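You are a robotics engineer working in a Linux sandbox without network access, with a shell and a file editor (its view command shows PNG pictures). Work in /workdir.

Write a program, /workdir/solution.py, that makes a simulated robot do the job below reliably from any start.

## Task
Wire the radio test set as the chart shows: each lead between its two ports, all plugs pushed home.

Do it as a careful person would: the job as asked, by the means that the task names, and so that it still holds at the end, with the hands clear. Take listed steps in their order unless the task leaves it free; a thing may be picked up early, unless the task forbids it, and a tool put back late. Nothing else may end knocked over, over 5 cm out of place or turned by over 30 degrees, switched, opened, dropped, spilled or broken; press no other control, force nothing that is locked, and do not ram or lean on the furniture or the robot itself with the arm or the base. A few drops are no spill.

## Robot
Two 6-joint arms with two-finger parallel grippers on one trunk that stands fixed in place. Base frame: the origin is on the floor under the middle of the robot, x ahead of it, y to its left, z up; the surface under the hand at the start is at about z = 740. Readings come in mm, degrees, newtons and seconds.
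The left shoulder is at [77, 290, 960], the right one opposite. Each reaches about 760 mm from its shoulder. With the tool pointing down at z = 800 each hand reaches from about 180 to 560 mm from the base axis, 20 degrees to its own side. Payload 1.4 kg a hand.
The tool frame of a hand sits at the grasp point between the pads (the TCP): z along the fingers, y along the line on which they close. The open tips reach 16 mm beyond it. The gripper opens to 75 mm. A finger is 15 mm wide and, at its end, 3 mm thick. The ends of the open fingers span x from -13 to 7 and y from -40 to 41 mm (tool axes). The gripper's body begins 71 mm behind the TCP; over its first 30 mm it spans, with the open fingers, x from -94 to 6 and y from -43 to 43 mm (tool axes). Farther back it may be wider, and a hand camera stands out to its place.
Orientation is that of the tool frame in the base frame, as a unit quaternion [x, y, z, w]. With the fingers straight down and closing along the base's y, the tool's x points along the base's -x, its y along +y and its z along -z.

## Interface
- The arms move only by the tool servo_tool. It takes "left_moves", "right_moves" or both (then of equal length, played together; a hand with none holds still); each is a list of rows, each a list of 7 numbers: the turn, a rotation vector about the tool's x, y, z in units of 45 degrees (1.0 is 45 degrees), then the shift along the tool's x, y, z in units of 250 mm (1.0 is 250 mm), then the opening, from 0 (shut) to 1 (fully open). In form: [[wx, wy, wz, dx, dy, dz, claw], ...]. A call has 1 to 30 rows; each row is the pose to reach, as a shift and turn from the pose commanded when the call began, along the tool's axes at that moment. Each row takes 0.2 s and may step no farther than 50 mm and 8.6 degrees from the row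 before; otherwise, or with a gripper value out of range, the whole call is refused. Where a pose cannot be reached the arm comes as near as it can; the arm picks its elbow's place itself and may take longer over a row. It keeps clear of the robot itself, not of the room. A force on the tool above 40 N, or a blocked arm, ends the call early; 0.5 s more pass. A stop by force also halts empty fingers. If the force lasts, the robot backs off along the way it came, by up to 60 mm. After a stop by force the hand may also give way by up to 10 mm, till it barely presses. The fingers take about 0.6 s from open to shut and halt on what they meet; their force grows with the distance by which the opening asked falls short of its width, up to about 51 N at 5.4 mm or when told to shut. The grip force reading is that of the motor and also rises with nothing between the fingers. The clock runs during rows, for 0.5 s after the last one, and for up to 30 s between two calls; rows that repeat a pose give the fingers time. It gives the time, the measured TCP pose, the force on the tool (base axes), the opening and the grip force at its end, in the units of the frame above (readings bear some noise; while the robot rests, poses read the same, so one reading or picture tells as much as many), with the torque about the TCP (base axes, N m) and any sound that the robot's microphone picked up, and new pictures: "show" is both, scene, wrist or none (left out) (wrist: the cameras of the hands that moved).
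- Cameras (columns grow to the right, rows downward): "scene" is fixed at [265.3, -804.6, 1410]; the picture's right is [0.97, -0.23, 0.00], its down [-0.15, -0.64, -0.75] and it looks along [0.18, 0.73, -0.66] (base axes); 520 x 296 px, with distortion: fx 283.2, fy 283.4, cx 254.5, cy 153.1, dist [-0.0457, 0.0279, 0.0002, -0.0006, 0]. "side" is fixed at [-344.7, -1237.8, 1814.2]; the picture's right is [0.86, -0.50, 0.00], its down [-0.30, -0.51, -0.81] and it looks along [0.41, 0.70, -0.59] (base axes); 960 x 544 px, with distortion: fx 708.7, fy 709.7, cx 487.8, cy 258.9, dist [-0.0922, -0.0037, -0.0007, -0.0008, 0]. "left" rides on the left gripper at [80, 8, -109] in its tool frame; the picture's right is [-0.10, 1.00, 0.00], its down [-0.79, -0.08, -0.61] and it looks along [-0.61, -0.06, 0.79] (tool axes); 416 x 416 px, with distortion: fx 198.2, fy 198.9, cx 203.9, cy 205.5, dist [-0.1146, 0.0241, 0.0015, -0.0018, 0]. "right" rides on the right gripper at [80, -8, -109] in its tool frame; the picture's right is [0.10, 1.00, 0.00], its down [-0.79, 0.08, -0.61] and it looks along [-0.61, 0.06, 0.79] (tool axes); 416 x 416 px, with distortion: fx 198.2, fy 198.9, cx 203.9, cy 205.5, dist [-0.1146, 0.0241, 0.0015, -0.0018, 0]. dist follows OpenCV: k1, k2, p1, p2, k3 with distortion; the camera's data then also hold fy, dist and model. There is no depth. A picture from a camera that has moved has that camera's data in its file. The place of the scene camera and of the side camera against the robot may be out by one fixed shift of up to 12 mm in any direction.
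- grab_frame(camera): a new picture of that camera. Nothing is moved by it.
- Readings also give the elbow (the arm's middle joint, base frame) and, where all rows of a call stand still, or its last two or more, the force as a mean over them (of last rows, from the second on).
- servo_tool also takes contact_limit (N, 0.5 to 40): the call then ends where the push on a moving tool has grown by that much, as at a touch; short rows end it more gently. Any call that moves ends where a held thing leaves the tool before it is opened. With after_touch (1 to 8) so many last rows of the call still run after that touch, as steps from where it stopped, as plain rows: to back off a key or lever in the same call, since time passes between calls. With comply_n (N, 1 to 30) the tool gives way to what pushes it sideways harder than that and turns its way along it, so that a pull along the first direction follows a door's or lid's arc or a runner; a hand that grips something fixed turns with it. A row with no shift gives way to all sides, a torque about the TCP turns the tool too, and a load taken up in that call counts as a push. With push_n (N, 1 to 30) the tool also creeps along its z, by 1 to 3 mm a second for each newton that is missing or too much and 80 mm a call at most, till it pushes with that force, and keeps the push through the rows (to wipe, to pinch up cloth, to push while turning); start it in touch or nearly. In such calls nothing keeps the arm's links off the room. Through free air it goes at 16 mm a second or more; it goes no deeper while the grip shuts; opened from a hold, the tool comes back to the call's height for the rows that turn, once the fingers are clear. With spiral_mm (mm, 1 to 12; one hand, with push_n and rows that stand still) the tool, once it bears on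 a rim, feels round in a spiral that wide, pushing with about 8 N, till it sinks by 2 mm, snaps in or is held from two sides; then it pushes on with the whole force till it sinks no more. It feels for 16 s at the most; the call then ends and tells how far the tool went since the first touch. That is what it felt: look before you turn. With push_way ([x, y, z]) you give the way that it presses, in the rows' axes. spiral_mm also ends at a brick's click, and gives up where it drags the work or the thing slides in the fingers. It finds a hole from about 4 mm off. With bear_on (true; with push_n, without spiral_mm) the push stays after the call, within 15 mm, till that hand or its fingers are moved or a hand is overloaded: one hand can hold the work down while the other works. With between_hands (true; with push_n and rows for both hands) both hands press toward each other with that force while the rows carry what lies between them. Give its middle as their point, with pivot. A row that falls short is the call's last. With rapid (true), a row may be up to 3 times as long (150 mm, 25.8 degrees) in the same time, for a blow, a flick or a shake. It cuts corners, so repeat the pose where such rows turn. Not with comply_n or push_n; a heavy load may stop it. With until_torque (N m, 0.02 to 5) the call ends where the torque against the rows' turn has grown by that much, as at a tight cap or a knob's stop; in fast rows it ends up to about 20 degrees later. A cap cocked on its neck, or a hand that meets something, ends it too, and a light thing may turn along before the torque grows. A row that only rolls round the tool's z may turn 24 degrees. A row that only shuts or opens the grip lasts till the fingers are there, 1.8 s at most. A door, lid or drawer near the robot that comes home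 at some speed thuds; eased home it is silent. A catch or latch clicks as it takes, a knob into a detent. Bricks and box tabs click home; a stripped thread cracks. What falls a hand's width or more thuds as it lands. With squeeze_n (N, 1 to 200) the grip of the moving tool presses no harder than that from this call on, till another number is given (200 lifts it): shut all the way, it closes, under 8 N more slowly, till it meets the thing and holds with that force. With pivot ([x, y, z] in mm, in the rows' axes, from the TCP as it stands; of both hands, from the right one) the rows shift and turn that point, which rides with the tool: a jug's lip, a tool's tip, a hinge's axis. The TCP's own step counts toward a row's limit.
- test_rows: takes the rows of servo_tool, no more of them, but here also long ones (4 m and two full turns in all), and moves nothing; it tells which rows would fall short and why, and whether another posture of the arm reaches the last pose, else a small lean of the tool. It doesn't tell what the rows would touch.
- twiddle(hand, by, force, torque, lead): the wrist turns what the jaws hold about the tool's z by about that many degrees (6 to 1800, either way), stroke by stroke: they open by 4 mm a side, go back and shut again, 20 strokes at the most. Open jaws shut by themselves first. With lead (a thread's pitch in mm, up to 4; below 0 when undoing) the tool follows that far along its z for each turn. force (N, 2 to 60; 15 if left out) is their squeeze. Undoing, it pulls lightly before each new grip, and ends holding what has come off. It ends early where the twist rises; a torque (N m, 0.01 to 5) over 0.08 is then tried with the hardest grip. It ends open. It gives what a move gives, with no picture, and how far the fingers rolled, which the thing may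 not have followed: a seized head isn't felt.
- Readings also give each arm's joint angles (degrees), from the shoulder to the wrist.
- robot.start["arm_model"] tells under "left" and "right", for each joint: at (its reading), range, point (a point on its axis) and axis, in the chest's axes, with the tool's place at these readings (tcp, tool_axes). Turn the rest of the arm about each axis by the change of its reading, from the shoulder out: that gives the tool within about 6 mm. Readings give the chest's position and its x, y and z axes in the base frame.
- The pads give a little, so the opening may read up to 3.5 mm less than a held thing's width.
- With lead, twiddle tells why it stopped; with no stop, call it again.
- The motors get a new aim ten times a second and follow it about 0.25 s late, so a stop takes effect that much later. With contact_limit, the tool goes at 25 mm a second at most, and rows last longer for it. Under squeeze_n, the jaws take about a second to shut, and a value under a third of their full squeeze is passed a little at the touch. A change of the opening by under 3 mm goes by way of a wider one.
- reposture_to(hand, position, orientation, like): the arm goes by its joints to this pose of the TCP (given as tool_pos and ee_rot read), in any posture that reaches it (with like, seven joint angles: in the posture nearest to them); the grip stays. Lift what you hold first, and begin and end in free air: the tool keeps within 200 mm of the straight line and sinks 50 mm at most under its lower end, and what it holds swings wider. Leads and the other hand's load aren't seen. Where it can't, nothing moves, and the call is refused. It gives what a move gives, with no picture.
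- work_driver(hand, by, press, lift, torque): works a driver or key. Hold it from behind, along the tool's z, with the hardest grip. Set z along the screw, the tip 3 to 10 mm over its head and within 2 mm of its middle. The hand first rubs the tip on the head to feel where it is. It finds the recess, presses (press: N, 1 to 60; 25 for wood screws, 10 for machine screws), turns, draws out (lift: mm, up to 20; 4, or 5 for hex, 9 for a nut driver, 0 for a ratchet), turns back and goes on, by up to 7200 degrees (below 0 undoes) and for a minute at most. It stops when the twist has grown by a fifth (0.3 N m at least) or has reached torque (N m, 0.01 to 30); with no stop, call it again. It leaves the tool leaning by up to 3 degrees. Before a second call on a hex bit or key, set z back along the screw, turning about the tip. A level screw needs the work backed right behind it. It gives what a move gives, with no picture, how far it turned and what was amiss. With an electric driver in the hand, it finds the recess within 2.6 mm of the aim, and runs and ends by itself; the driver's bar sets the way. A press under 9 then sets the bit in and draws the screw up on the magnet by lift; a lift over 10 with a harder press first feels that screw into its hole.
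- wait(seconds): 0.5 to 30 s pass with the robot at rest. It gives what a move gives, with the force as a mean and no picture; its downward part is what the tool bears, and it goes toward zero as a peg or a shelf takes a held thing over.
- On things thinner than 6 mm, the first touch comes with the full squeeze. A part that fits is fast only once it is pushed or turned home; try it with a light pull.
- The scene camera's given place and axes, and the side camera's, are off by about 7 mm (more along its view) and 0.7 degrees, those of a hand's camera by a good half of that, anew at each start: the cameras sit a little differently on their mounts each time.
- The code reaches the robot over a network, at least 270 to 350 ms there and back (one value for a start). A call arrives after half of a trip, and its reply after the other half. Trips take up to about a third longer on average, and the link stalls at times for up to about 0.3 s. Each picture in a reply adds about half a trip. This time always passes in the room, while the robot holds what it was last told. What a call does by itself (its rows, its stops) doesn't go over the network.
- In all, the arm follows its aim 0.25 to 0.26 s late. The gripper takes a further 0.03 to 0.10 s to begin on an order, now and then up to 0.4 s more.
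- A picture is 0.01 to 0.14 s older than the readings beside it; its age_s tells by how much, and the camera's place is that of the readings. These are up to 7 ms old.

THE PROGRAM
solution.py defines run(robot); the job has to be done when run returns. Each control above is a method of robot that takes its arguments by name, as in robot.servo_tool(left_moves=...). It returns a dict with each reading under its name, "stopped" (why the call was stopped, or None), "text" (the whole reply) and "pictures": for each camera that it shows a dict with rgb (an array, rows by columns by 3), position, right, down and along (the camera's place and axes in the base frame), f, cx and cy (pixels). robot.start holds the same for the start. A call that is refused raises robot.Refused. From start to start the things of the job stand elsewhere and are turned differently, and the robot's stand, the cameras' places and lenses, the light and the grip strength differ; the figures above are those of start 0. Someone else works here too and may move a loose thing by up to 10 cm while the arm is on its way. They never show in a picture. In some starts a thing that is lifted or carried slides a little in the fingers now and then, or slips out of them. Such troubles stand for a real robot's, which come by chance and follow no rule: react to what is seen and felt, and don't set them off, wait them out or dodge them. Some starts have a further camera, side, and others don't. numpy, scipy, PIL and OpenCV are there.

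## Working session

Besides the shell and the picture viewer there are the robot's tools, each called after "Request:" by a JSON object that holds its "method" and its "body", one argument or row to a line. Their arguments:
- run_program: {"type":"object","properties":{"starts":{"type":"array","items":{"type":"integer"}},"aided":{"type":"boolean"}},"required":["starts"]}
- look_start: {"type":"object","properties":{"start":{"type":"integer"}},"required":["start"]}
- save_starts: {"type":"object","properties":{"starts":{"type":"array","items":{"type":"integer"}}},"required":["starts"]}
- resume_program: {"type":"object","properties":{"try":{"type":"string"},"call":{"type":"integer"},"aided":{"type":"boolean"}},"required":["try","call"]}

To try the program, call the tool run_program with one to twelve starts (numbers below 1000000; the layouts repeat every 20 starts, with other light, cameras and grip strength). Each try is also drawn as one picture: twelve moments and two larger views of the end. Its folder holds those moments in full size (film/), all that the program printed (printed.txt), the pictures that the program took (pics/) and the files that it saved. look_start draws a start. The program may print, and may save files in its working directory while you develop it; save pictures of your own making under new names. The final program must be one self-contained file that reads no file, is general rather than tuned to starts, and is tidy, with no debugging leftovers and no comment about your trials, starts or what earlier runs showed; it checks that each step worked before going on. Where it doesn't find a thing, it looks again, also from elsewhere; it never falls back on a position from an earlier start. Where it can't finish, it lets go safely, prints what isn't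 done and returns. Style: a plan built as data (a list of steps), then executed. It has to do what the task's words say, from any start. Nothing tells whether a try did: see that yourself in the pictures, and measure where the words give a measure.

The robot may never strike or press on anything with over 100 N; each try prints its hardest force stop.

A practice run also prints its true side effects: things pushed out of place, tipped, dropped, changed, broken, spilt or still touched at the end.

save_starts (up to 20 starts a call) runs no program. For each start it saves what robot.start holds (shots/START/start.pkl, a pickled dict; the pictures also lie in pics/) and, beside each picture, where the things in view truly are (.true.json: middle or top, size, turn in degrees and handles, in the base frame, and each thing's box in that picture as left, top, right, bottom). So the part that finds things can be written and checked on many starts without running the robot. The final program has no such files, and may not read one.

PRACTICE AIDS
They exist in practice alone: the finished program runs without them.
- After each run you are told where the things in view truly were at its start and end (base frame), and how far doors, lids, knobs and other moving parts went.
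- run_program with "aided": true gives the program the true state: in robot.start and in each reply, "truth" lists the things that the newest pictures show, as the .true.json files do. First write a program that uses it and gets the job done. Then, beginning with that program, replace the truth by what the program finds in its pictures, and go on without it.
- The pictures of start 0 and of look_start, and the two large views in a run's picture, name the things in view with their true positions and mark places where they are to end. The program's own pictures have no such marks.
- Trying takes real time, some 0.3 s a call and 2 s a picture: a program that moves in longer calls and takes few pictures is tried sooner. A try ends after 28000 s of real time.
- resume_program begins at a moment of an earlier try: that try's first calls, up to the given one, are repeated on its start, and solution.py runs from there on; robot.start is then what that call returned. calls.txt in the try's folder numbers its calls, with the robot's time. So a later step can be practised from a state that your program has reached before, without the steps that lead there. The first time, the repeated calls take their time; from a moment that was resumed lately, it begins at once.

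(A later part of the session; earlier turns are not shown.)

```bash
cd /workdir; python dev/odd.py 029 83 60 85 | cut -c1-170
```

```text
# 029_start60 grasps 27 clears 2
red analyser TX
  41 139s L[.84,.75] [(400,57,-5),(391,-29,-6)] l lift -7 18 0 0 c176 w253->(386,287,47) h0.81 s3.1 {WEDGED 2.0 f[3. 0. -3.]}
  70 232s L[.77] L[('again',.0)] L[.81] [(388,-6,-45)] l work 0 c0 h0.51 s14.4 i0.44/-0.9 p[3.3,-0.5,0.1] SNAP
red switch A
  87 274s L[.48] L[('again',.57)] [(372,219,4)] l drag -42 18 0 0 c287 w560->(372,291,42) h0.0 s2.7
  96 49s L[.55] [(373,288,3)] r tow -119 33 0 0 c280 w863->(332,235,44) h0.79 s1.2
  108 334s L[.62] [(349,234,46)] l drag -32 18 0 0 c269 w703->(313,270,76) h0.79 s2.0
  117 360s L[.63] [(309,275,58)] l tow -52 18 0 0 c242 w961->(308,231,59) h0.0 s2.0
  126 330s L[.6] [(302,245,66)] r tow -52 33 0 0 c297 w985->(302,179,66) h0.59 s1.2
  139 440s L[.53] [(265,195,94)] l tow -52 18 180 0 c608 w1048->(308,151,95) h0.41 s0.0
  150 470s L[.79,('again',.0)] L[.8] [(260,199,95)] l lift 0 4 0 0 c271 w7->(347,26,-49) h0.78 s14.4
FAILED
clear black chamber DC orange
  187 566s L[.75,.75] [(454,-304,-28),(495,-228,-27)] r drag -42 33 0 0 c146 w0->(418,-358,-64) h0.64 s2.3
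black switch DC
  238 700s L[.83,.71] [(411,-362,-62),(494,-228,-27)] r tow -61 33 0 0 c142 w0->(407,-204,-25) h0.55 s1.6
  249 732s L[.81,.8] [(408,-358,-44),(405,-203,-23)] r work 0 c0 h0.91 s14.8 i0.46/-0.3 p[3.8,0.3,-0.9] SNAP
inspect 11 ['blu 0.86 2. -4.1', 'blu 0.84 1.3 2.5'] ["{PRESS blue ('switch', 'B') 14.4 [-0.1 -0.8 -0.4] f[-2. 2. 1.]}", ' x', "{PRESS blue ('analyser', 'RX') 14.4 [0.1 -0
red switch A
  325 928s L[.75,('again',.0)] L[.77] [(324,75,-28)] l drag -7 18 0 0 c135 w202->(342,39,-38) h0.75 s12.9
  336 953s L[.77] [(342,55,-8)] l drag 0 18 0 0 c223 w210->(360,19,-23) h0.76 s12.9
  346 975s L[.71] [(358,35,-18)] l work 0 c59 h0.52 s12.9 i0.21/1.5 p[1.3,-0.3,0.7] SNAP
# 029_start83 grasps 31 clears 2
white chamber AUX
  48 162s L[.82,.82] [(353,-230,-31),(393,-155,-28)] r drag 0 18 0 0 c79 w0->(353,-248,-39) h0.8 s14.5
  57 183s L[.81,.8] [(349,-250,-35),(393,-155,-28)] r work 0 c0 h0.81 s14.5 i0.51/-2.1 p[1.6,0.4,-0.8] SNAP
white switch D
  70 227s L[.75] [(412,-154,53)] r drag 7 18 0 0 c188 w931->(412,-208,15) h0.81 s14.5
  80 258s L[.74] [(411,-206,43)] r drag 7 18 0 0 c248 w1015->(411,-242,19) h0.78 s14.4 {DRAW OUT (392, -254, 25) 16.0 (-45, 0, 0) f[3. 1. -1.]} s0.4
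  102 320s L[.75] L[.78] [(370,-233,32)] r drag 7 4 0 0 c155 w862->(388,-197,42) h0.81 s14.7
  112 343s L[.8] [(389,-196,44)] r drag 7 4 0 0 c269 w872->(389,-250,7) h0.83 s14.5
  123 374s L[.79] [(387,-248,35)] r lift 7 4 0 0 c267 w896->(353,-210,47) h0.8 s14.5
  133 402s L[.73] [(357,-213,34)] r tow -118 18 0 0 c317 w983->(315,-300,57) h0.0 s1.9
FAILED
blue switch B
  160 478s6,.84,('again',.0)] L[.87,.86] [(343,229,18),(386,242,-16)] l drag 0 18 0 0 c120 w0->(325,301,55) h0.86 s14.5
  170 511s L[.9,.77] [(385,243,-23),(325,298,41)] l work 0 c0 h0.77 s14.5 i0.48/-3.8 p[1.2,-0.,-0.7] SNAP
blue analyser RX
  187 490s L[.6,('again',.0)] L[.84,.35] [(350,119,89)] r drag 7 18 0 0 c88 w119->(350,137,47) h0.77 s14.5
  201 595s L[.83,.37] [(354,119,74)] r work 0 c63 h0.49 s14.5 i0.58/-1.1 p[-0.1,-0.9,-1.1] SNAP
red analyser TX
  219 651s L[.86,.76] [(325,-171,58),(338,-312,66)] r drag 0 18 0 0 c95 w0->(361,-99,18) h0.81 s14.5 {WEDGED 26.2 f[0. -1. -2.]}
  233 662s L[.88,.82] [(354,-103,20),(361,-285,21)] l work 0 c0 h0.5 s14.5 i0.58/-1.1 p[3.7,-0.3,-0.1] SNAP
red switch A
  251 734sn',.0)] L[.72] L[('again',.8)] [(386,-157,-92)] l drag -42 18 0 0 c168 w272->(386,-85,-75) h0.58 s1.9
  267 801s L[.62,('again',.14)] L[.62] [(379,-136,-102)] l tow -62 18 0 0 c226 w311->(303,-93,-91) h0.0 s2.5
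  282 860s L[.83,('again',.0)] L[.83] [(325,-138,-114)] l drag -42 33 0 0 c208 w269->(379,-120,-70) h0.21 s0.0
  296 923s L[.75] [(340,-141,-111)] l lift 7 18 0 0 c226 w237->(390,-111,-49) h0.44 s12.9
  308 981s L[.86] [(392,-105,-52)] r work 0 c0 h0.56 s14.5 i0.5/-1.5 p[2.8,-0.4,0.6] SNAP
orange switch C
  352 1107sn',.15)] L[.76,.71] L[.79,.69] [(364,-444,25),(374,-539,27)] r lift 7 4 0 0 c125 w143->(389,-161,47) h0.77 s14.5
  362 1138s L[.8] [(390,-167,26),(374,-539,27)] r work 0 c0 h0.62 s14.5 i0.43/-1.5 p[4.,-0.2,0.2] SNAP
orange chamber MAIN
  374 1171s L[.61,('again',.0)] L[.72] [(347,-449,-70)] r work 0 c125 h0.59 s14.5 i0.52/-2.9 p[7.2,-0.5,1.4] x SNAP
inspect 11 ['whi 0.67 1.8 -4.2', 'red 0.82 0.4 -4.7'] ["{PRESS white ('chamber', 'AUX') 14.5 [-1.1 -0.5 -0.1] f[-0. 0. 2.]}", ' x', "{PRESS red ('switch', 'A') 14.5 [1.5 
# 029_start85 grasps 24 clears 3
yellow switch LAN
  46 150s L[.64] [(431,135,-5)] l drag 7 48 0 0 c149 w362->(413,171,26) h0.54 s14.6
  56 173s L[.63] [(410,171,-3)] l drag 0 33 0 0 c96 w118->(410,189,11) h0.6 s14.6
  66 196s L[.68] [(406,188,-1)] l work 0 c120 h0.61 s14.6 i0.39/-1.6 p[4.1,-0.,-2.2] SNAP
black chamber DC
  156 440s L[.77,.57] [(467,-271,11)] r drag -41 33 0 0 c209 w0->(413,-253,52) h0.73 s2.0
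  165 466s L[.79,.39] [(412,-251,16)] r work 0 c0 h0.83 s14.6 i0.45/0.1 p[3.3,0.2,-0.2] SNAP
white chamber AUX
  178 302s L[.87,.86] [(314,-115,-4),(382,-100,-16)] l drag 0 18 0 0 c111 w0->(350,-25,34) h0.91 s14.6
  190 546s6,.86,('again',.0)] L[.85,.85] [(346,-34,-3),(396,-51,-41)] r work 0 c0 h0.79 s14.4 i0.31/-1.9 p[2.9,0.1,-0.2] SNAP
blue analyser RX
  238 698s L[.9,.63] [(300,220,30),(424,31,-32)] l drag 0 4 0 0 c90 w0->(336,274,41) h0.93 s14.6
  247 719s L[.89,.54] [(332,272,44),(422,27,-38)] l work 0 c0 h0.8 s14.4 i0.57/-1.9 p[1.7,0.3,-0.1] SNAP
blue switch B {DRAW OUT (281, 133, 89) 16.0 (-45, 60, 0) f[-1. 2. -2.]} d[1.9,0.5,1.3] s0.0 {DRAW OUT (386, 69, -42) 16.0 (-45, -60, 0) f[-2. -3. -2.]} d[1.6,-1.,0.9] s2.
  284 847s4] L[.84] L[.89,('again',-.0)] [(392,-2,-65)] l drag 7 4 0 0 c110 w273->(374,-38,-48) h0.86 s14.6
  295 821s L[.8] [(391,-41,-41)] r work 0 c9 h0.75 s12.7 i0.33/0.5 p[2.,-0.5,-0.9] SNAP
inspect 11 [] [] ['FAILED']
yellow switch LAN
  316 936s L[.69] L[.61] [(444,32,-4)] l drag -32 33 0 0 c129 w0->(408,86,43) h0.59 s1.7
  325 958s L[.7] [(423,76,15)] l work 0 c0 h0.58 s14.1 i0.32/-0.7 p[3.7,-2.1,-0.9] SNAP
```

```bash
cd /workdir; cat build.sh; wc -l src/*; ls runs | tail -5
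```

```text
#!/bin/bash
# build.sh [job file] : development build with notes and the recorder; build.sh final : the plain program
cd /workdir
if [ "$1" = final ]; then cat src/1_model.py src/2_vision.py src/3_arm.py src/4_job.py | grep -v '# dev$' > solution.py
else cat src/1_model.py src/2_vision.py src/3_arm.py src/4_job.py dev/notes.py $1 > main.py; cat main.py dev/wrap.py > solution.py; fi
python -c "import solution"
  218 src/1_model.py
  469 src/2_vision.py
  412 src/3_arm.py
  800 src/4_job.py
 1899 total
029_start79
029_start83
029_start85
029_start90
029_start91
```

```bash
cd /workdir; cat src/1_model.py src/2_vision.py
```

```text
"""Wire the radio test set: pick up each plug and push it home in its port.

The arms' readings are some millimetres and degrees out, so the hand cameras lead the work.
The lettering and the ports on the three units tell where a hand really is, and a plug is
located, on the mat, in the fingers or in its port, by fitting its outline to a picture.
Lengths are in mm. A pose is a 4 x 4 matrix; a plug's x points to its tip and its z up.
"""
from collections import Counter, namedtuple
from dataclasses import dataclass, replace
from itertools import combinations, permutations, product

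import cv2
import numpy as np
from scipy.spatial.transform import Rotation

# ------------------------------------------------------------------ the job

CHART = {
    "yellow": (("analyser", "LAN"), ("switch", "LAN")),
    "red": (("analyser", "TX"), ("switch", "A")),
    "blue": (("analyser", "RX"), ("switch", "B")),
    "orange": (("switch", "C"), ("chamber", "MAIN")),
    "white": (("switch", "D"), ("chamber", "AUX")),
    "black": (("switch", "DC"), ("chamber", "DC")),
}

# ------------------------------------------------------------------ what the things look like

MAT_Z = 740.0
PORT_HEIGHT, LABEL_HEIGHT, LETTER_HEIGHT = 31.0, 53.3, 11.4


@dataclass(frozen=True)
class Unit:
    width: float
    height: float
    ink: int            # 1: light lettering on a dark face, -1: the other way round
    pitch: float
    ports: tuple        # from left to right
    beside: float       # roughly how far to the left of the switch unit it stands
    fittings: tuple = ()    # boxes that stand out from the face

    def offset(self, port):
        """How far to the left of the face's middle a port lies."""
        return ((len(self.ports) - 1) / 2 - self.ports.index(port)) * self.pitch


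UNITS = {
    "switch": Unit(330, 68, -1, 52, ("LAN", "A", "B", "C", "D", "DC"), 0),
    "analyser": Unit(210, 128, 1, 55, ("LAN", "TX", "RX"), 320),
    "chamber": Unit(210, 130, -1, 55, ("MAIN", "AUX", "DC"), -320,
                    (((-8, 55, 72), (0, 75, 104)), ((-8, -75, 72), (0, -55, 104)))),
}


def arc(x, y, rx, ry, start, end):
    angle = np.radians(np.linspace(start, end, 9))
    return list(zip(x + rx * np.cos(angle), y + ry * np.sin(angle)))


GLYPHS = {  # advance and strokes, in letter heights
    "A": (1.05, [[(.14, 0), (.52, 1), (.9, 0)], [(.27, .33), (.77, .33)]]),
    "B": (1.05, [[(.2, 0), (.2, 1)], [(.2, .92), *arc(.6, .72, .22, .2, 90, -90), (.2, .52),
                                      *arc(.62, .3, .26, .22, 90, -90), (.2, .08)]]),
    "C": (1.05, [arc(.55, .5, .39, .43, 35, 325)]),
    "D": (1.05, [[(.2, 0), (.2, 1)], [(.2, .92), *arc(.5, .5, .38, .42, 90, -90), (.2, .08)]]),
    "I": (0.40, [[(.2, 0), (.2, 1)]]),
    "L": (0.89, [[(.2, 1), (.2, .08), (.85, .08)]]),
    "M": (1.21, [[(.19, 0), (.2, 1), (.605, .05), (1.01, 1), (1.02, 0)]]),
    "N": (1.05, [[(.19, 0), (.2, 1), (.85, 0), (.86, 1)]]),
    "R": (1.05, [[(.2, 0), (.2, 1)], [(.2, .92), *arc(.6, .69, .26, .23, 90, -90), (.2, .46)],
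                 [(.58, .46), (.89, 0)]]),
    "T": (0.89, [[(.02, .92), (.87, .92)], [(.445, .92), (.445, 0)]]),
    "U": (1.05, [[(.19, 1), *arc(.52, .38, .33, .31, 180, 360), (.85, 1)]]),
    "X": (0.97, [[(.13, 0), (.82, 1)], [(.15, 1), (.84, 0)]]),
}


def ring(x, radius, corners=12):
    angle = np.arange(corners) * 2 * np.pi / corners
    return np.c_[np.full(corners, x), radius * np.cos(angle), radius * np.sin(angle)]


def oblong(x, width, height, bevel=1.0):
    return np.array([[x, a * (width / 2 - c), b * (height / 2 - bevel + c)]
                     for a in (-1, 1) for b in (-1, 1) for c in (0, bevel)])


@dataclass(frozen=True)
class Shape:
    """A plug as convex solids about the middle of its body."""
    body: np.ndarray
    boot: np.ndarray
    nose: np.ndarray
    shoulder: float     # x of the part that comes up against the port
    tilt: float         # how far the nose is raised while the tip feels for the port
    narrowest: float = 9.0      # fingers that shut farther than this don't hold it fit for its port

    @property
    def tip(self):
        return self.nose[:, 0].max()


HEX = Shape(np.vstack([ring(12.5, 8, 6), ring(-9.9, 8, 6), ring(-12.5, 5.6, 6)]),
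            np.vstack([ring(-12.5, 4.6), ring(-21.8, 2.8)]), np.vstack([ring(12.5, 4.5), ring(25.2, 3)]), 16.7, 9)
LAN = Shape(np.vstack([oblong(14, 16, 14, 1.5), oblong(-13, 16, 14, 1.5), oblong(-14, 14, 12)]),
            np.vstack([ring(-14, 4.4), ring(-22.3, 3.1)]), np.vstack([oblong(14, 12, 8), oblong(27, 12, 8)]),
            14.5, 4, 13.6)
POWER = Shape(np.vstack([oblong(13, 15, 14, 1.5), oblong(-12, 15, 14, 1.5), oblong(-13, 13, 12)]),
              np.vstack([ring(-13, 4.4), ring(-21.5, 3.0)]), np.vstack([ring(13, 3), ring(25, 3)]), 14.4, 9)
SHAPES = dict(red=HEX, blue=HEX, orange=HEX, white=HEX, yellow=LAN, black=POWER)
PLUG_Z = MAT_Z + 7

COLOURS = {  # colour when the mat has its own, and the range of brightness it comes in
    "red": ((186, 52, 48), .55, 1.3),
    "blue": ((50, 94, 172), .55, 1.3),
    "orange": ((206, 128, 44), .6, 1.25),
    "yellow": ((216, 194, 43), .5, 1.25),
    "white": ((212, 213, 211), .7, 1.3),
    "black": ((50, 52, 52), .2, 1.6),
    "mat": ((109, 163, 139), .65, 1.3),
    "beige": ((196, 181, 161), .6, 1.2),
}
GREYS = ("black", "white")

# One finger, with y counted outwards from its pad, and the gripper's body (tool axes).
FINGER = np.array([(6, 0, 16), (6, 3, 16), (-6, 0, 16), (-6, 2, 16), (-48, 0, -30), (-88, 0, -50),
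                   (-88, 8, -58), (6, 0, -62), (6, 24, -58), (-15, 24, -62)], float)
FINGERTIP_EDGE = np.array([(-28.5, 0, -14), (-6, 0, 16), (6, 0, 16), (6, 2.7, 16), (6, 5.2, 2)])
PALM = np.array([(x, y, z) for x in (-50, 8) for y in (-46, 46) for z in (-64, -160)], float)


def edges(corners):
    """Points along all the lines between some corners."""
    corners = np.array(corners, float)
    pairs = [(a, b) for k, a in enumerate(corners) for b in corners[:k]]
    return np.vstack([np.linspace(a, b, 7) for a, b in pairs])


def box(xs, ys, zs):
    return [(x, y, z) for x in xs for y in ys for z in zs]


JAW = 26.0      # the opening with which plugs are taken
FINGER_BULK = np.vstack([FINGER, (-60, 22, -33), (-88, 24, -48)])
HAND = np.vstack([*[edges((FINGER_BULK + [0, JAW / 2, 0]) * [1, side, 1]) for side in (1, -1)],
                  edges(box((-94, 6), (-43, 43), (-71, -101))),
                  edges(box((-80, -10), (-35, 35), (-101, -240))),
                  edges(box((6, 80), (-30, 30), (-100, -125)) + box((99,), (-30, 30), (-121,)))])

# ------------------------------------------------------------------ poses


def pose(position=(0, 0, 0), yaw=0.0, pitch=0.0, roll=0.0):
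    """Angles in degrees: yaw to the left, pitch with the nose up."""
    result = np.eye(4)
    if yaw or pitch or roll:
        result[:3, :3] = Rotation.from_euler("ZYX", [yaw, -pitch, roll], degrees=True).as_matrix()
    result[:3, 3] = position
    return result


def hand_pose(position=(0, 0, 0), yaw=0.0, lean=0.0):
    """The tool with its fingers leaning forward from straight down."""
    return pose(position, yaw, lean) @ np.diag([-1.0, 1, -1, 1])


def nudge(twist):
    """The pose made of a shift and a rotation vector."""
    result = np.eye(4)
    result[:3, :3] = cv2.Rodrigues(np.array(twist[3:], float))[0]
    result[:3, 3] = twist[:3]
    return result


def twist_of(frame):
    return np.r_[frame[:3, 3], Rotation.from_matrix(frame[:3, :3]).as_rotvec()]


def inverse(frame):
    result = np.eye(4)
    result[:3, :3] = frame[:3, :3].T
    result[:3, 3] = -frame[:3, 3] @ frame[:3, :3]
    return result


def carry(frame, points):
    return np.asarray(points, float) @ frame[:3, :3].T + frame[:3, 3]


def shifted(frame, shift):
    return pose(shift) @ frame


def heading(frame):
    return bearing(frame[:, 0])


def bearing(vector):
    return np.degrees(np.arctan2(vector[1], vector[0]))


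def wrapped(angle):
    return (angle + 180) % 360 - 180


def gap(a, b):
    return np.linalg.norm(a[:3, 3] - b[:3, 3])


def slopes(function, at, step):
    """The value of a vector function and its derivatives."""
    value = function(at)
    return value, np.stack([(function(at + d) - value) / d.sum() for d in np.eye(len(at)) * step], -1)


TWIST_STEP = np.r_[[1e-2] * 3, [1e-4] * 3]

# ------------------------------------------------------------------ pictures


def camera_pose(picture):
    result = pose(picture["position"])
    axes = np.array([picture["right"], picture["down"], picture["along"]], float).T
    result[:3, :3] = Rotation.from_matrix(axes).as_matrix()
    return result


def sample(image, pixels):
    return cv2.remap(image, pixels.astype(np.float32), None, cv2.INTER_LINEAR, borderMode=cv2.BORDER_REPLICATE)


def widen(mask, radius):
    size = 2 * round(radius) + 1
    return cv2.dilate(mask.astype(np.float32), cv2.getStructuringElement(cv2.MORPH_ELLIPSE, (size, size)))


class View:
    """A picture of a hand camera, with its colours set right by the mat."""

    def __init__(self, picture):
        self.pose = camera_pose(picture)
        self.focal = np.array([picture["f"], picture["fy"]])
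        self.centre = np.array([picture["cx"], picture["cy"]])
        self.dist = np.array(picture["dist"], float)
        rgb = picture["rgb"].astype(np.float32)
        self.gray = cv2.cvtColor(rgb, cv2.COLOR_RGB2GRAY)
        red, green, blue = rgb.transpose(2, 0, 1)
        mat = rgb[(green > 1.15 * red) & (green > blue) & (green < 1.6 * blue) & (green > 70)]
        gain = COLOURS["mat"][0] / np.median(mat, axis=0) if len(mat) > 3000 else np.ones(3)
        self.rgb = rgb * gain.astype(np.float32)
        self.hand = self.units = self.misfit = None

    def project(self, points, camera=None):
        local = carry(inverse(self.pose if camera is None else camera), points)
        flat = local[..., :2] / np.maximum(local[..., 2:], 1e-3)
        flat *= np.minimum(1, 2.2 / (np.linalg.norm(flat, axis=-1, keepdims=True) + 1e-9))
        x, y = flat[..., 0], flat[..., 1]
        k1, k2, p1, p2, k3 = self.dist
        r = x * x + y * y
        bend = 1 + r * (k1 + r * (k2 + r * k3))
        return self.centre + self.focal * np.stack([x * bend + 2 * p1 * x * y + p2 * (r + 2 * x * x),
                                                    y * bend + p1 * (r + 2 * y * y) + 2 * p2 * x * y], -1)

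    def on_level(self, pixels, z):
        """The points at height z that these pixels show (far away where they show none)."""
        flat = cv2.undistortPoints(((pixels - self.centre) / self.focal).reshape(-1, 1, 2), np.eye(3), self.dist)
        rays = np.c_[flat[:, 0], np.ones(len(flat))] @ self.pose[:3, :3].T
        return self.pose[:3, 3] + rays * ((z - self.pose[2, 3]) / np.minimum(rays[:, 2], -1e-4))[:, None]

    def inside(self, pixels, margin):
        return ((pixels > margin) & (pixels < np.array(self.gray.shape[::-1]) - 1 - margin)).all(-1)

    def shows(self, points, margin=4):
        """Which points lie in the picture and not behind the hand."""
        pixels = self.project(points)
        return self.inside(pixels, margin) & (sample(self.hand, pixels[None])[0] < .1)

    def dots(self, points):
        return (self.project(np.array(points)) * 16).round().astype(np.int32)

    def silhouette(self, solids):
        """The pixels that some convex solids cover."""
        mask = np.zeros(self.gray.shape, np.float32)
        for solid in solids:
            solid = solid[carry(inverse(self.pose), solid)[:, 2] > 5]
            if len(solid):
                cv2.fillConvexPoly(mask, cv2.convexHull(self.dots(solid)), 1.0, shift=4)
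        return mask

    def mark_hand(self, tool, opening):
        solids = PALM, *[(FINGER + [0, opening / 2, 0]) * [1, side, 1] for side in (1, -1)]
        self.hand = widen(self.silhouette([carry(self.pose @ tool, solid) for solid in solids]), 1.5)

    def in_the_open(self, colour):
        """The likeness to a colour, where neither the hand nor a unit could be taken for it."""
        hidden = np.maximum(self.hand, self.units) if colour in GREYS else self.hand
        return self.likeness(colour) * (1 - hidden)

    def lead(self, colour):
        """The pixels that show a lead. Faint ones count where they join sure ones."""
        likeness = self.in_the_open(colour)
        sure = cv2.erode(likeness, np.ones((2, 2))) > .65
        for _ in range(0 if colour in GREYS else 12):
            sure = widen(sure, 1) * (likeness > .4)
        return widen(sure, 1)

    def compare(self, colour, dim, bright):
        """How light each pixel would be for this colour, and by how much it differs from it."""
        rgb = np.array(COLOURS[colour][0], np.float32)
        shade = np.clip(self.rgb @ rgb / (rgb @ rgb), dim, bright)
        return shade, np.linalg.norm(self.rgb - shade[..., None] * rgb, axis=-1)

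    def sort_colours(self, light=None):
        """Compare the pixels with all colours, allowing for the shadows that the mat shows."""
        if light is None:
            shade, misfit = self.compare("mat", .2, 1)
            plain = (misfit < 2 + 14 * shade).astype(np.float32)
            light = (cv2.GaussianBlur(shade * plain, (0, 0), 5) + .02) / (cv2.GaussianBlur(plain, (0, 0), 5) + .02)
        self.misfit = {name: self.compare(name, dim * light, bright)[1] + 3 for name, (_, dim, bright) in COLOURS.items()}

    def likeness(self, colour):
        """For each pixel, from 0 to 1, how surely it has this colour."""
        if self.misfit is None:
            self.sort_colours()
        own = self.misfit[colour]
        other = np.min([misfit for name, misfit in self.misfit.items() if name != colour], axis=0)
        return other ** 2 / (other ** 2 + own ** 2) * np.clip(2 - own / 40, 0, 1)


def peak_offset(before, at, after):
    """Where the top of the parabola through three samples lies."""
    return np.clip(.5 * (before - after) / np.minimum(before - 2 * at + after, -1e-6), -1, 1)


def find_edges(image, likeness, pixels, normals, reach):
    """Along each outward normal: how far it is to the edge of the thing, and how clear that is."""
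    along = np.arange(-reach - 2, reach + 2.01, .5)
    lines = pixels[:, None] + normals[:, None] * along[:, None]
    colours, like = sample(image, lines), sample(likeness, lines)
    step = np.linalg.norm(colours[:, 5:-1] - colours[:, 1:-5], axis=2)
    drop = np.clip(like[:, :-6] - like[:, 6:], 0, 1)
    along = along[3:-3]
    row = np.arange(len(pixels))
    best = (step * drop * np.exp(-.5 * (along / (reach + .5)) ** 2))[:, 1:-1].argmax(1) + 1
    offset = along[best] + .5 * peak_offset(step[row, best - 1], step[row, best], step[row, best + 1])
    return offset, np.minimum(step[row, best] / 50, 1) * drop[row, best]


def fit_edges(pixels_at, spread, normals, offsets, clearness, start):
    """The twist, a priori zero within spread, that lays the model's points on the edges found."""
    pixels, slope = slopes(pixels_at, start, TWIST_STEP)
    slope = np.einsum("ni,nij->nj", normals, slope)
< truncated lines 354-431 >
... np.zeros_like(letters)
        for letter in port:
            advance, strokes = GLYPHS[letter]
            strokes = [dots(np.array(stroke) * size + [left, LABEL_HEIGHT - size / 2]) for stroke in strokes]
            cv2.polylines(label, strokes, False, 255, round(.72 * size) - 1, cv2.LINE_AA, 4)
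            left += size * advance
        rows = slice(*(round((FACE_TOP - LABEL_HEIGHT + side * size / 2) * 4) for side in (-1, 1)))
        letters[rows] |= label[rows]
        hole = [(-6.5, -4.7), (6.5, -4.7), (6.5, 4.7), (-6.5, 4.7)] if port == "LAN" else ring(0, 3.6, 16)[:, 1:]
        cv2.fillPoly(holes, [dots(np.array(hole) + [middle, PORT_HEIGHT])], 255, cv2.LINE_AA, 4)
    letters, holes = letters / np.float32(255), holes / np.float32(255)
    if unit.ink > 0:
        rims = cv2.dilate(holes, cv2.getStructuringElement(cv2.MORPH_ELLIPSE, (5, 5)))
        holes = .45 * cv2.erode(holes, np.ones((3, 3))) - .3 * rims
    return cv2.resize(unit.ink * letters - holes, None, fx=.5, fy=.5, interpolation=cv2.INTER_AREA)


FACES = {name: draw_face(unit) for name, unit in UNITS.items()}


def face_pose(place):
    """The frame at the foot of a face's middle, x into the unit, from its x, y and yaw."""
    return pose((place[0], place[1], MAT_Z), place[2])


def on_face(left, up):
    return np.stack([0 * left, left, up], -1)


def search_face(view, name, xs, y, span, tilts):
    """Look widely for a unit: the match, its place, and two marks as (name, point, pixel)."""
    unit = UNITS[name]
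    ink = np.log(cv2.GaussianBlur(view.gray, (0, 0), .6) + 25) * unit.ink
    ink = np.minimum(cv2.morphologyEx(ink, cv2.MORPH_TOPHAT, np.ones((11, 11), np.uint8)), .6)
    ink = cv2.GaussianBlur(ink * (1 - view.hand), (0, 0), 1)
    drawn = cv2.GaussianBlur(np.maximum(FACES[name] * unit.ink, 0), (0, 0), 4)
    drawn = cv2.resize(drawn, None, fx=.25, fy=.25, interpolation=cv2.INTER_AREA)[4:26, 6:-6]
    rows, columns = drawn.shape
    left, up = np.meshgrid(np.arange(columns + span - 1, -columns - span, -2.0), np.arange(61, -62, -2.0))
    best = (0, None, [])
    for x in xs:
        for yaw in range(-15, 16, 6):
            for tilt in tilts:
                points = carry(pose((x, y, MAT_Z + 42), yaw, 0, tilt), on_face(left, up))
                pixels = view.project(points)
                matches = cv2.matchTemplate(sample(ink, pixels), drawn, cv2.TM_CCOEFF_NORMED)
                _, match, _, (j, i) = cv2.minMaxLoc(matches)
                if match > best[0]:
                    marks = [(name, np.array([0, columns - 1 - 2 * k, LABEL_HEIGHT - .3]), pixels[i + 5, j + k])
                             for k in (columns // 4, 3 * columns // 4)]
                    best = (match, [*points[i:i + rows, j:j + columns].mean((0, 1))[:2], yaw], marks)
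    return best


def find_marks(view, name, face, reach):
    """The labels and open ports of a unit near where they are expected, as (name, point, pixel)."""
    unit = UNITS[name]
    marks = []
    for port in unit.ports:
        for up, wide, high in ((LABEL_HEIGHT, label_width(port) / 2 + 3, 9),
                               (PORT_HEIGHT, 10 if port == "LAN" else 7.5, 7.5)):
            point = np.array([0, unit.offset(port), up])
            corners = point + np.array([[0, a * (wide - 3), b * (high - 3)] for a in (-1, 0, 1) for b in (-1, 1)])
            pixels = view.project(carry(face, point + np.array([[0, 0, 0], [0, 1, 0], [0, 0, 1]])))
            scale = np.linalg.norm(pixels[1:] - pixels[0], axis=1)
            if scale.min() < .3 or not view.shows(carry(face, corners)).all():
                continue
            j0, j1 = (round((unit.width / 2 - point[1] + side * wide) * 2) for side in (-1, 1))
            i0, i1 = (round((FACE_TOP - up + side * high) * 2) for side in (-1, 1))
            drawn = cv2.GaussianBlur(FACES[name], (0, 0), 1.6 / scale[0], sigmaY=1.6 / scale[1])[i0:i1, j0:j1]
            r = 2 * reach
            left, height = np.meshgrid(unit.width / 2 - (np.arange(j0 - r, j1 + r) + .5) / 2,
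                                       FACE_TOP - (np.arange(i0 - r, i1 + r) + .5) / 2)
            seen = sample(view.gray, view.project(carry(face, on_face(left, height))))
            matches = cv2.matchTemplate(seen, drawn, cv2.TM_CCOEFF_NORMED)
            _, match, _, (j, i) = cv2.minMaxLoc(matches)
            if match > .78 and 0 < min(i, j) and max(i, j) < 2 * r:
                off = [0, j + peak_offset(*matches[i, j - 1:j + 2]) - r, i + peak_offset(*matches[i - 1:i + 2, j]) - r]
                marks.append((name, point, view.project(carry(face, point - np.array(off) / 2))))
    return marks


# ------------------------------------------------------------------ plugs


def outline(view, shape, plug):
    """Points on a plug that lie on its outline, with their pixels and outward normals."""
    stub = np.vstack([ring(shape.boot[:, 0].min(), 2.3), ring(shape.boot[:, 0].min() - 5, 3.5)])
    hulls = []
    for solid in (shape.body, shape.boot, stub):
        pixels = view.project(carry(plug, solid))
        order = cv2.convexHull(pixels.astype(np.float32), returnPoints=False).ravel()
        order = np.r_[order, order[0]]
        sides = np.diff(pixels[order], axis=0)
        lengths = np.linalg.norm(sides, axis=1) + 1e-9
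        hulls.append((solid[order], pixels[order], lengths, sides[:, ::-1] * [1, -1] / lengths[:, None]))
    parts = []
    for k, (corners, pixels, lengths, normals) in enumerate(hulls[:2]):
        ends = np.r_[0, np.cumsum(lengths)]
        stops = np.arange(.5, ends[-1], 1.0)
        both = np.stack([np.interp(stops, ends, axis) for axis in np.c_[corners, pixels].T], -1)
        both = np.c_[both, normals[np.searchsorted(ends, stops) - 1]]
        for _, other, _, outward in hulls[:k] + hulls[k + 1:]:
            beyond = (((both[:, 3:5] + both[:, 5:])[:, None] - other[:-1]) * outward).sum(-1).max(1)
            both = both[beyond > .3]
        parts.append(both)
    return np.split(np.vstack(parts), [3, 5], axis=1)


def fit_plug(view, colour, guess, spread, reach=3, held=False):
    """A plug's pose near a guess (spread: mm and degrees in its own axes) and how well it fits."""
    shape, likeness = SHAPES[colour], view.likeness(colour)
    spread = np.r_[spread[:3], np.radians(spread[3:])]

    def visible(twist):
        points, pixels, normals = outline(view, shape, guess @ nudge(twist))
        keep = view.inside(pixels, 3)
        if not held or colour == "black":
            keep &= sample(view.hand, (pixels + 2 * normals)[None])[0] < .1
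        return points[keep], pixels[keep], normals[keep], keep.mean()

    twist = np.zeros(6)
    for turn in range(5):
        points, pixels, normals, share = visible(twist)
        if share < (.2 if held else .5):
            return guess, 0.0
        if turn == 0:
            shift, _ = best_shift(likeness, pixels, normals, reach)
            edges = normals @ shift, np.ones(len(points))
        else:
            edges = find_edges(view.rgb, likeness, pixels, normals, 2)
        twist = fit_edges(lambda t: view.project(carry(guess @ nudge(t), points)), spread, normals, *edges, twist)
    return guess @ nudge(twist), best_shift(likeness, pixels, normals, 0)[1]


ON_MAT = (15, 15, 1.0, 8, 4, 15)    # how freely a plug lying on the mat is fitted


def trace_cable(view, likeness, shape, plug, steps=6, cover=0):
    """Frames along a plug's cable, 10 mm apart, as far as it is seen. It may run under a cover for a while."""
    frames, seen = [plug @ pose((shape.boot[:, 0].min(), 0, -1))], 1
    turns, possible = np.arange(-40, 41, 5), np.maximum(likeness, .4 * cover)
    while len(frames) <= min(steps, seen + 4):
        ways = [frames[-1] @ pose(yaw=turn) for turn in turns]
        pixels = view.project(np.array([carry(way, [(-x, 0, -1) for x in (4, 7, 10, 13)]) for way in ways]))
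        scores = (sample(possible, pixels) * view.inside(pixels, 0)).mean(1) - np.abs(turns) / 400
        if scores.max() < .3:
            break
        frames.append(ways[scores.argmax()] @ pose((-10, 0, -1 if len(frames) < 4 else 0)))
        if sample(likeness, pixels)[scores.argmax()].mean() > .3:
            seen = len(frames)
    return frames[:seen]


def find_plugs(view, colour, on_mat):
    """The plugs of a colour that lie on the mat, as (pose, fit)."""
    shape, likeness, mat = SHAPES[colour], view.in_the_open(colour), view.likeness("mat")
    thickness = cv2.distanceTransform((likeness > .4).astype(np.uint8), cv2.DIST_L2, 5)
    thickness = cv2.GaussianBlur(thickness, (0, 0), 1)
    pixels = np.argwhere((thickness == cv2.dilate(thickness, np.ones((7, 7)))) & (thickness > 1.8))[:, ::-1]
    if not len(pixels):
        return []
    places = view.on_level(pixels.astype(float), PLUG_Z)
    ranges = np.linalg.norm(places - view.pose[:3, 3], axis=1)
    radii = thickness[pixels[:, 1], pixels[:, 0]] * carry(inverse(view.pose), places)[:, 2] / view.focal[0]
    found = []
    for place in places[(ranges < 430) & (radii > 3.2) & (radii < 13) & on_mat(places)]:
        ground = sample(mat, view.project(place + ring(0, 28, 24)[:, ::-1])[None]).mean()
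        if ground < .2 or any(np.linalg.norm(plug[:3, 3] - place) < 12 for plug, _ in found):
            continue
        trials = []
        for yaw in range(-180, 180, 15):
            _, edge, normals = outline(view, shape, pose(place, yaw))
            shift, fit = best_shift(likeness, edge, normals, 5)
            trials.append((fit, yaw, view.project(place) + shift))
        best = max(trials, key=lambda trial: trial[0])
        if best[0] < .3:
            continue
        reverse = max((trial for trial in trials if np.cos(np.radians(trial[1] - best[1])) < -.8), key=lambda t: t[0])
        ways = [fit_plug(view, colour, pose(view.on_level(middle, PLUG_Z)[0], yaw), ON_MAT, 1)
                for _, yaw, middle in (best, reverse)]
        plug, fit = max(ways, key=lambda way: way[1] + .04 * len(trace_cable(view, likeness, shape, way[0])))
        if fit > .33 and all(gap(plug, other) > 12 for other, _ in found):
            found.append((plug, fit))
    return found


def find_cable(view, colour):
    """Frames along a lead's cable, were it on the mat, each with the share of clutter round it."""
    own = view.lead(colour)
    clutter = cv2.GaussianBlur((view.likeness("mat") < .35) * (1 - widen(own, 1)), (0, 0), 7)
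    pixels = np.argwhere(own * view.in_the_open(colour) > .5)[:, ::-1].astype(float)
    points = view.on_level(pixels, MAT_Z + 2.3) if len(pixels) else []
    found = []
    for pixel, point in zip(pixels[::5], points[::5]):
        near = points[np.linalg.norm(points - point, axis=1) < 14, :2]
        if len(near) > 15 and np.linalg.norm(point - view.pose[:3, 3]) < 350:
            (across, along), axes = np.linalg.eigh(np.cov(near.T))
            frame = pose((*near.mean(0), PLUG_Z), bearing(axes[:, 1]))
            if across < 5 and along > 45 and all(gap(frame, other) > 10 for other, _ in found):
                found.append((frame, sample(clutter, pixel[None, None])[0, 0]))
    return found


class Surroundings:
    """What is in the way of a lead and its loose plug, as seen from above: what lies and what hangs from ports."""

    def __init__(self, view, colour, plug=None):
        self.view, self.plug, self.scene = view, plug, view.arm.scene
        shape, own = SHAPES[colour], view.in_the_open(colour)
        ground = view.on_level(np.argwhere(own >= 0)[:, ::-1].astype(float), PLUG_Z).reshape(*own.shape, 3)
        stretch = {lead: sum(np.linalg.norm(ground - seat[:3, 3], axis=2) for seat in self.scene.seats(lead))
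                   for lead in CHART}     # how long a lead would have to be to get to each pixel from its ports
        others = {other: view.lead(other) * (stretch[other] < 560) for other in CHART if other != colour}
        scale, self.cable = 1.0, []
        body = nose = lead = self.hanging = 0 * own
        if plug is not None:
            scale = view.focal[0] / carry(inverse(view.pose), plug[:3, 3])[2]
            self.cable = trace_cable(view, own, shape, plug, 15, np.max(list(others.values()), axis=0))
            body = view.silhouette([carry(plug, solid) for solid in (shape.body, shape.boot)])
            nose = widen(view.silhouette([carry(plug, shape.nose)]), 1)
            lead = np.maximum(body, nose)
            spine = view.dots([plug[:3, 3], *[frame[:3, 3] for frame in self.cable]])
            cv2.polylines(lead, [spine], False, 1.0, max(1, round(4.5 * scale)), shift=4)
            if self.scene.seats(colour):
                self.hanging = .4 * view.lead(colour) * (stretch[colour] < 190) * (1 - widen(lead, 4))
        self.leads = {other: mask * (1 - widen(lead if other in GREYS else nose, 1)) for other, mask in others.items()}
        named = np.max(list(self.leads.values()), axis=0)
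        things = (view.likeness("mat") < .35) * (1 - np.max([widen(lead, 1), view.hand, view.units], axis=0))
        things = cv2.morphologyEx(things, cv2.MORPH_OPEN, np.ones((2, 2)))
        self.low = np.maximum(things, named)
        self.foreign = self.low * (1 - widen(own > .5, 1))
        thick = cv2.distanceTransform(things.astype(np.uint8), cv2.DIST_L2, 5) > 5.5 * scale
        across = named * cv2.erode(body, np.ones((5, 5)))
        self.tall = self.low * np.maximum(widen(thick, 8 * scale), widen(across, 20 * scale))
        strung = np.max([0 * own, *[self.leads[other] for other in self.scene.strung() if other != colour]], axis=0)
        for _ in range(15):
            strung = np.maximum(strung, widen(strung, 1) * self.foreign * (1 - named))
        self.hanging = np.maximum(self.hanging, strung)
        self.low, self.tall = self.low * (1 - strung), self.tall * (1 - strung)

    def area(self, things, frame, back, front, width, *heights):
        """How many square millimetres of a rectangle are taken by things, on average over some heights."""
        xs, ys = np.meshgrid(np.arange(back, front + .1, 1.5), np.linspace(-width / 2, width / 2, int(width / 1.5)))
        flat = carry(frame, np.stack([xs, ys, 0 * xs], -1).reshape(-1, 3))
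        points = np.vstack([flat * [1, 1, 0] + [0, 0, MAT_Z + height] for height in heights])
        return 2.25 * sample(things, self.view.project(points)[None]).sum() / len(heights)

    def hung(self, frame, back, front, width):
        """The same for the leads that hang from ports, at the height to which they sag there."""
        height = np.interp(self.scene.room_at(frame), (40, 110, 140), (30, 12, 8))
        return self.area(self.hanging, frame, back, front, width, height - 6, height + 6)

    def crowding(self, frame):
        """A cost for leaving a plug at a place: for what lies or hangs there, and for what the picture doesn't show."""
        unseen = 1 - self.view.shows(carry(frame, box((-30, 0, 25), (-18, 0, 18), (0,)))).mean()
        return self.area(self.foreign, frame, -25, 20, 46, 3) + self.hung(frame, -26, 38, 52) + 60 * unseen
```

```bash
cd /workdir; sed -n 130,220p src/2_vision.py
```

```text
def fit_edges(pixels_at, spread, normals, offsets, clearness, start):
    """The twist, a priori zero within spread, that lays the model's points on the edges found."""
    pixels, slope = slopes(pixels_at, start, TWIST_STEP)
    slope = np.einsum("ni,nij->nj", normals, slope)
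    change = np.zeros(6)
    for tolerance in (2.0, 1.0, .5, .5):
        weight = clearness / (1 + ((offsets - slope @ change) / tolerance) ** 2) ** 2 / .6 ** 2
        knowledge = (slope.T * weight) @ slope + np.diag(spread ** -2.0)
        change = np.linalg.solve(knowledge, (slope.T * weight) @ offsets - start / spread ** 2)
    return start + change


def grid(reach):
    return np.stack(np.meshgrid(*[np.arange(-reach, reach + 1.0)] * 2), -1).reshape(-1, 2)


def best_shift(likeness, pixels, normals, reach):
    """The shift of an outline that best parts a colour from the rest, and how well it does."""
    shifts = grid(reach)
    inner, outer = (sample(likeness, pixels + depth * normals + shifts[:, None]) for depth in (-1.3, 1.5))
    scores = (inner - outer).mean(1)
    return shifts[scores.argmax()], scores.max()


# ------------------------------------------------------------------ the fingers in the picture


def find_tool(views, nominal, opening):
    """The tool's pose in the camera's frame, from pictures with the fingers at one opening."""
    view = views[0]
    image = np.mean([each.rgb for each in views], axis=0)
    darkness = np.clip(1.5 - image.mean(2) / 100, 0, 1)
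    stops = np.concatenate([k + (np.arange(n) + .5) / n for k, n in enumerate((14, 7, 3, 14))])

    def contour(stops):
        points = np.stack([np.interp(stops, range(5), axis) for axis in FINGERTIP_EDGE.T], -1)
        return np.vstack([(points + [0, opening / 2, 0]) * [1, side, 1] for side in (1, -1)])

    def pixels_at(twist, points=contour(stops)):
        return view.project(carry(nudge(twist) @ nominal, points), np.eye(4))

    def outline_at(twist):
        pixels = pixels_at(twist)
        normals = (pixels_at(twist, contour(stops + .01)) - pixels)[:, ::-1] * [1, -1]
        for finger in np.split(np.arange(len(pixels)), 2):
            normals[finger] *= np.sign(((pixels[finger] - pixels[finger].mean(0)) * normals[finger]).sum())
        return pixels, normals / np.linalg.norm(normals, axis=1, keepdims=True)

    trials = [(best_shift(darkness, *outline_at([0, 0, depth, 0, 0, 0]), 16), depth) for depth in range(-20, 21, 2)]
    (shift, _), depth = max(trials, key=lambda trial: trial[0][1])
    twist = np.r_[shift * (nominal[2, 3] + 12 + depth) / view.focal, depth, 0, 0, 0]
    for _ in range(4):
        pixels, normals = outline_at(twist)
        twist = fit_edges(pixels_at, np.r_[5, 5, 10, .003, .003, .007], normals,
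                          *find_edges(image, darkness, pixels, normals, 2), twist)
    return nudge(twist) @ nominal


# ------------------------------------------------------------------ the units' faces

FACE_TOP = 72   # the strip of a face that is drawn reaches this high


def letter_height(port):
    return LETTER_HEIGHT * (.92 if port == "MAIN" else 1)


def label_width(port):
    return letter_height(port) * sum(GLYPHS[letter][0] for letter in port)


def draw_face(unit):
    """Lettering and ports as lighter or darker than the face, at 2 pixels a millimetre."""
    letters, holes = np.zeros((2, FACE_TOP * 4, unit.width * 4), np.uint8)

    def dots(points):
        return np.round(((np.array(points) * [1, -1] + [unit.width / 2, FACE_TOP]) * 4 - .5) * 16).astype(np.int32)

    for port in unit.ports:
        middle, size = -unit.offset(port), letter_height(port)
        left = middle - label_width(port) / 2
        label = np.zeros_like(letters)
        for letter in port:
            advance, strokes = GLYPHS[letter]
            strokes = [dots(np.array(stroke) * size + [left, LABEL_HEIGHT - size / 2]) for stroke in strokes]
            cv2.polylines(label, strokes, False, 255, round(.72 * size) - 1, cv2.LINE_AA, 4)
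            left += size * advance
        rows = slice(*(round((FACE_TOP - LABEL_HEIGHT + side * size / 2) * 4) for side in (-1, 1)))
        letters[rows] |= label[rows]
```

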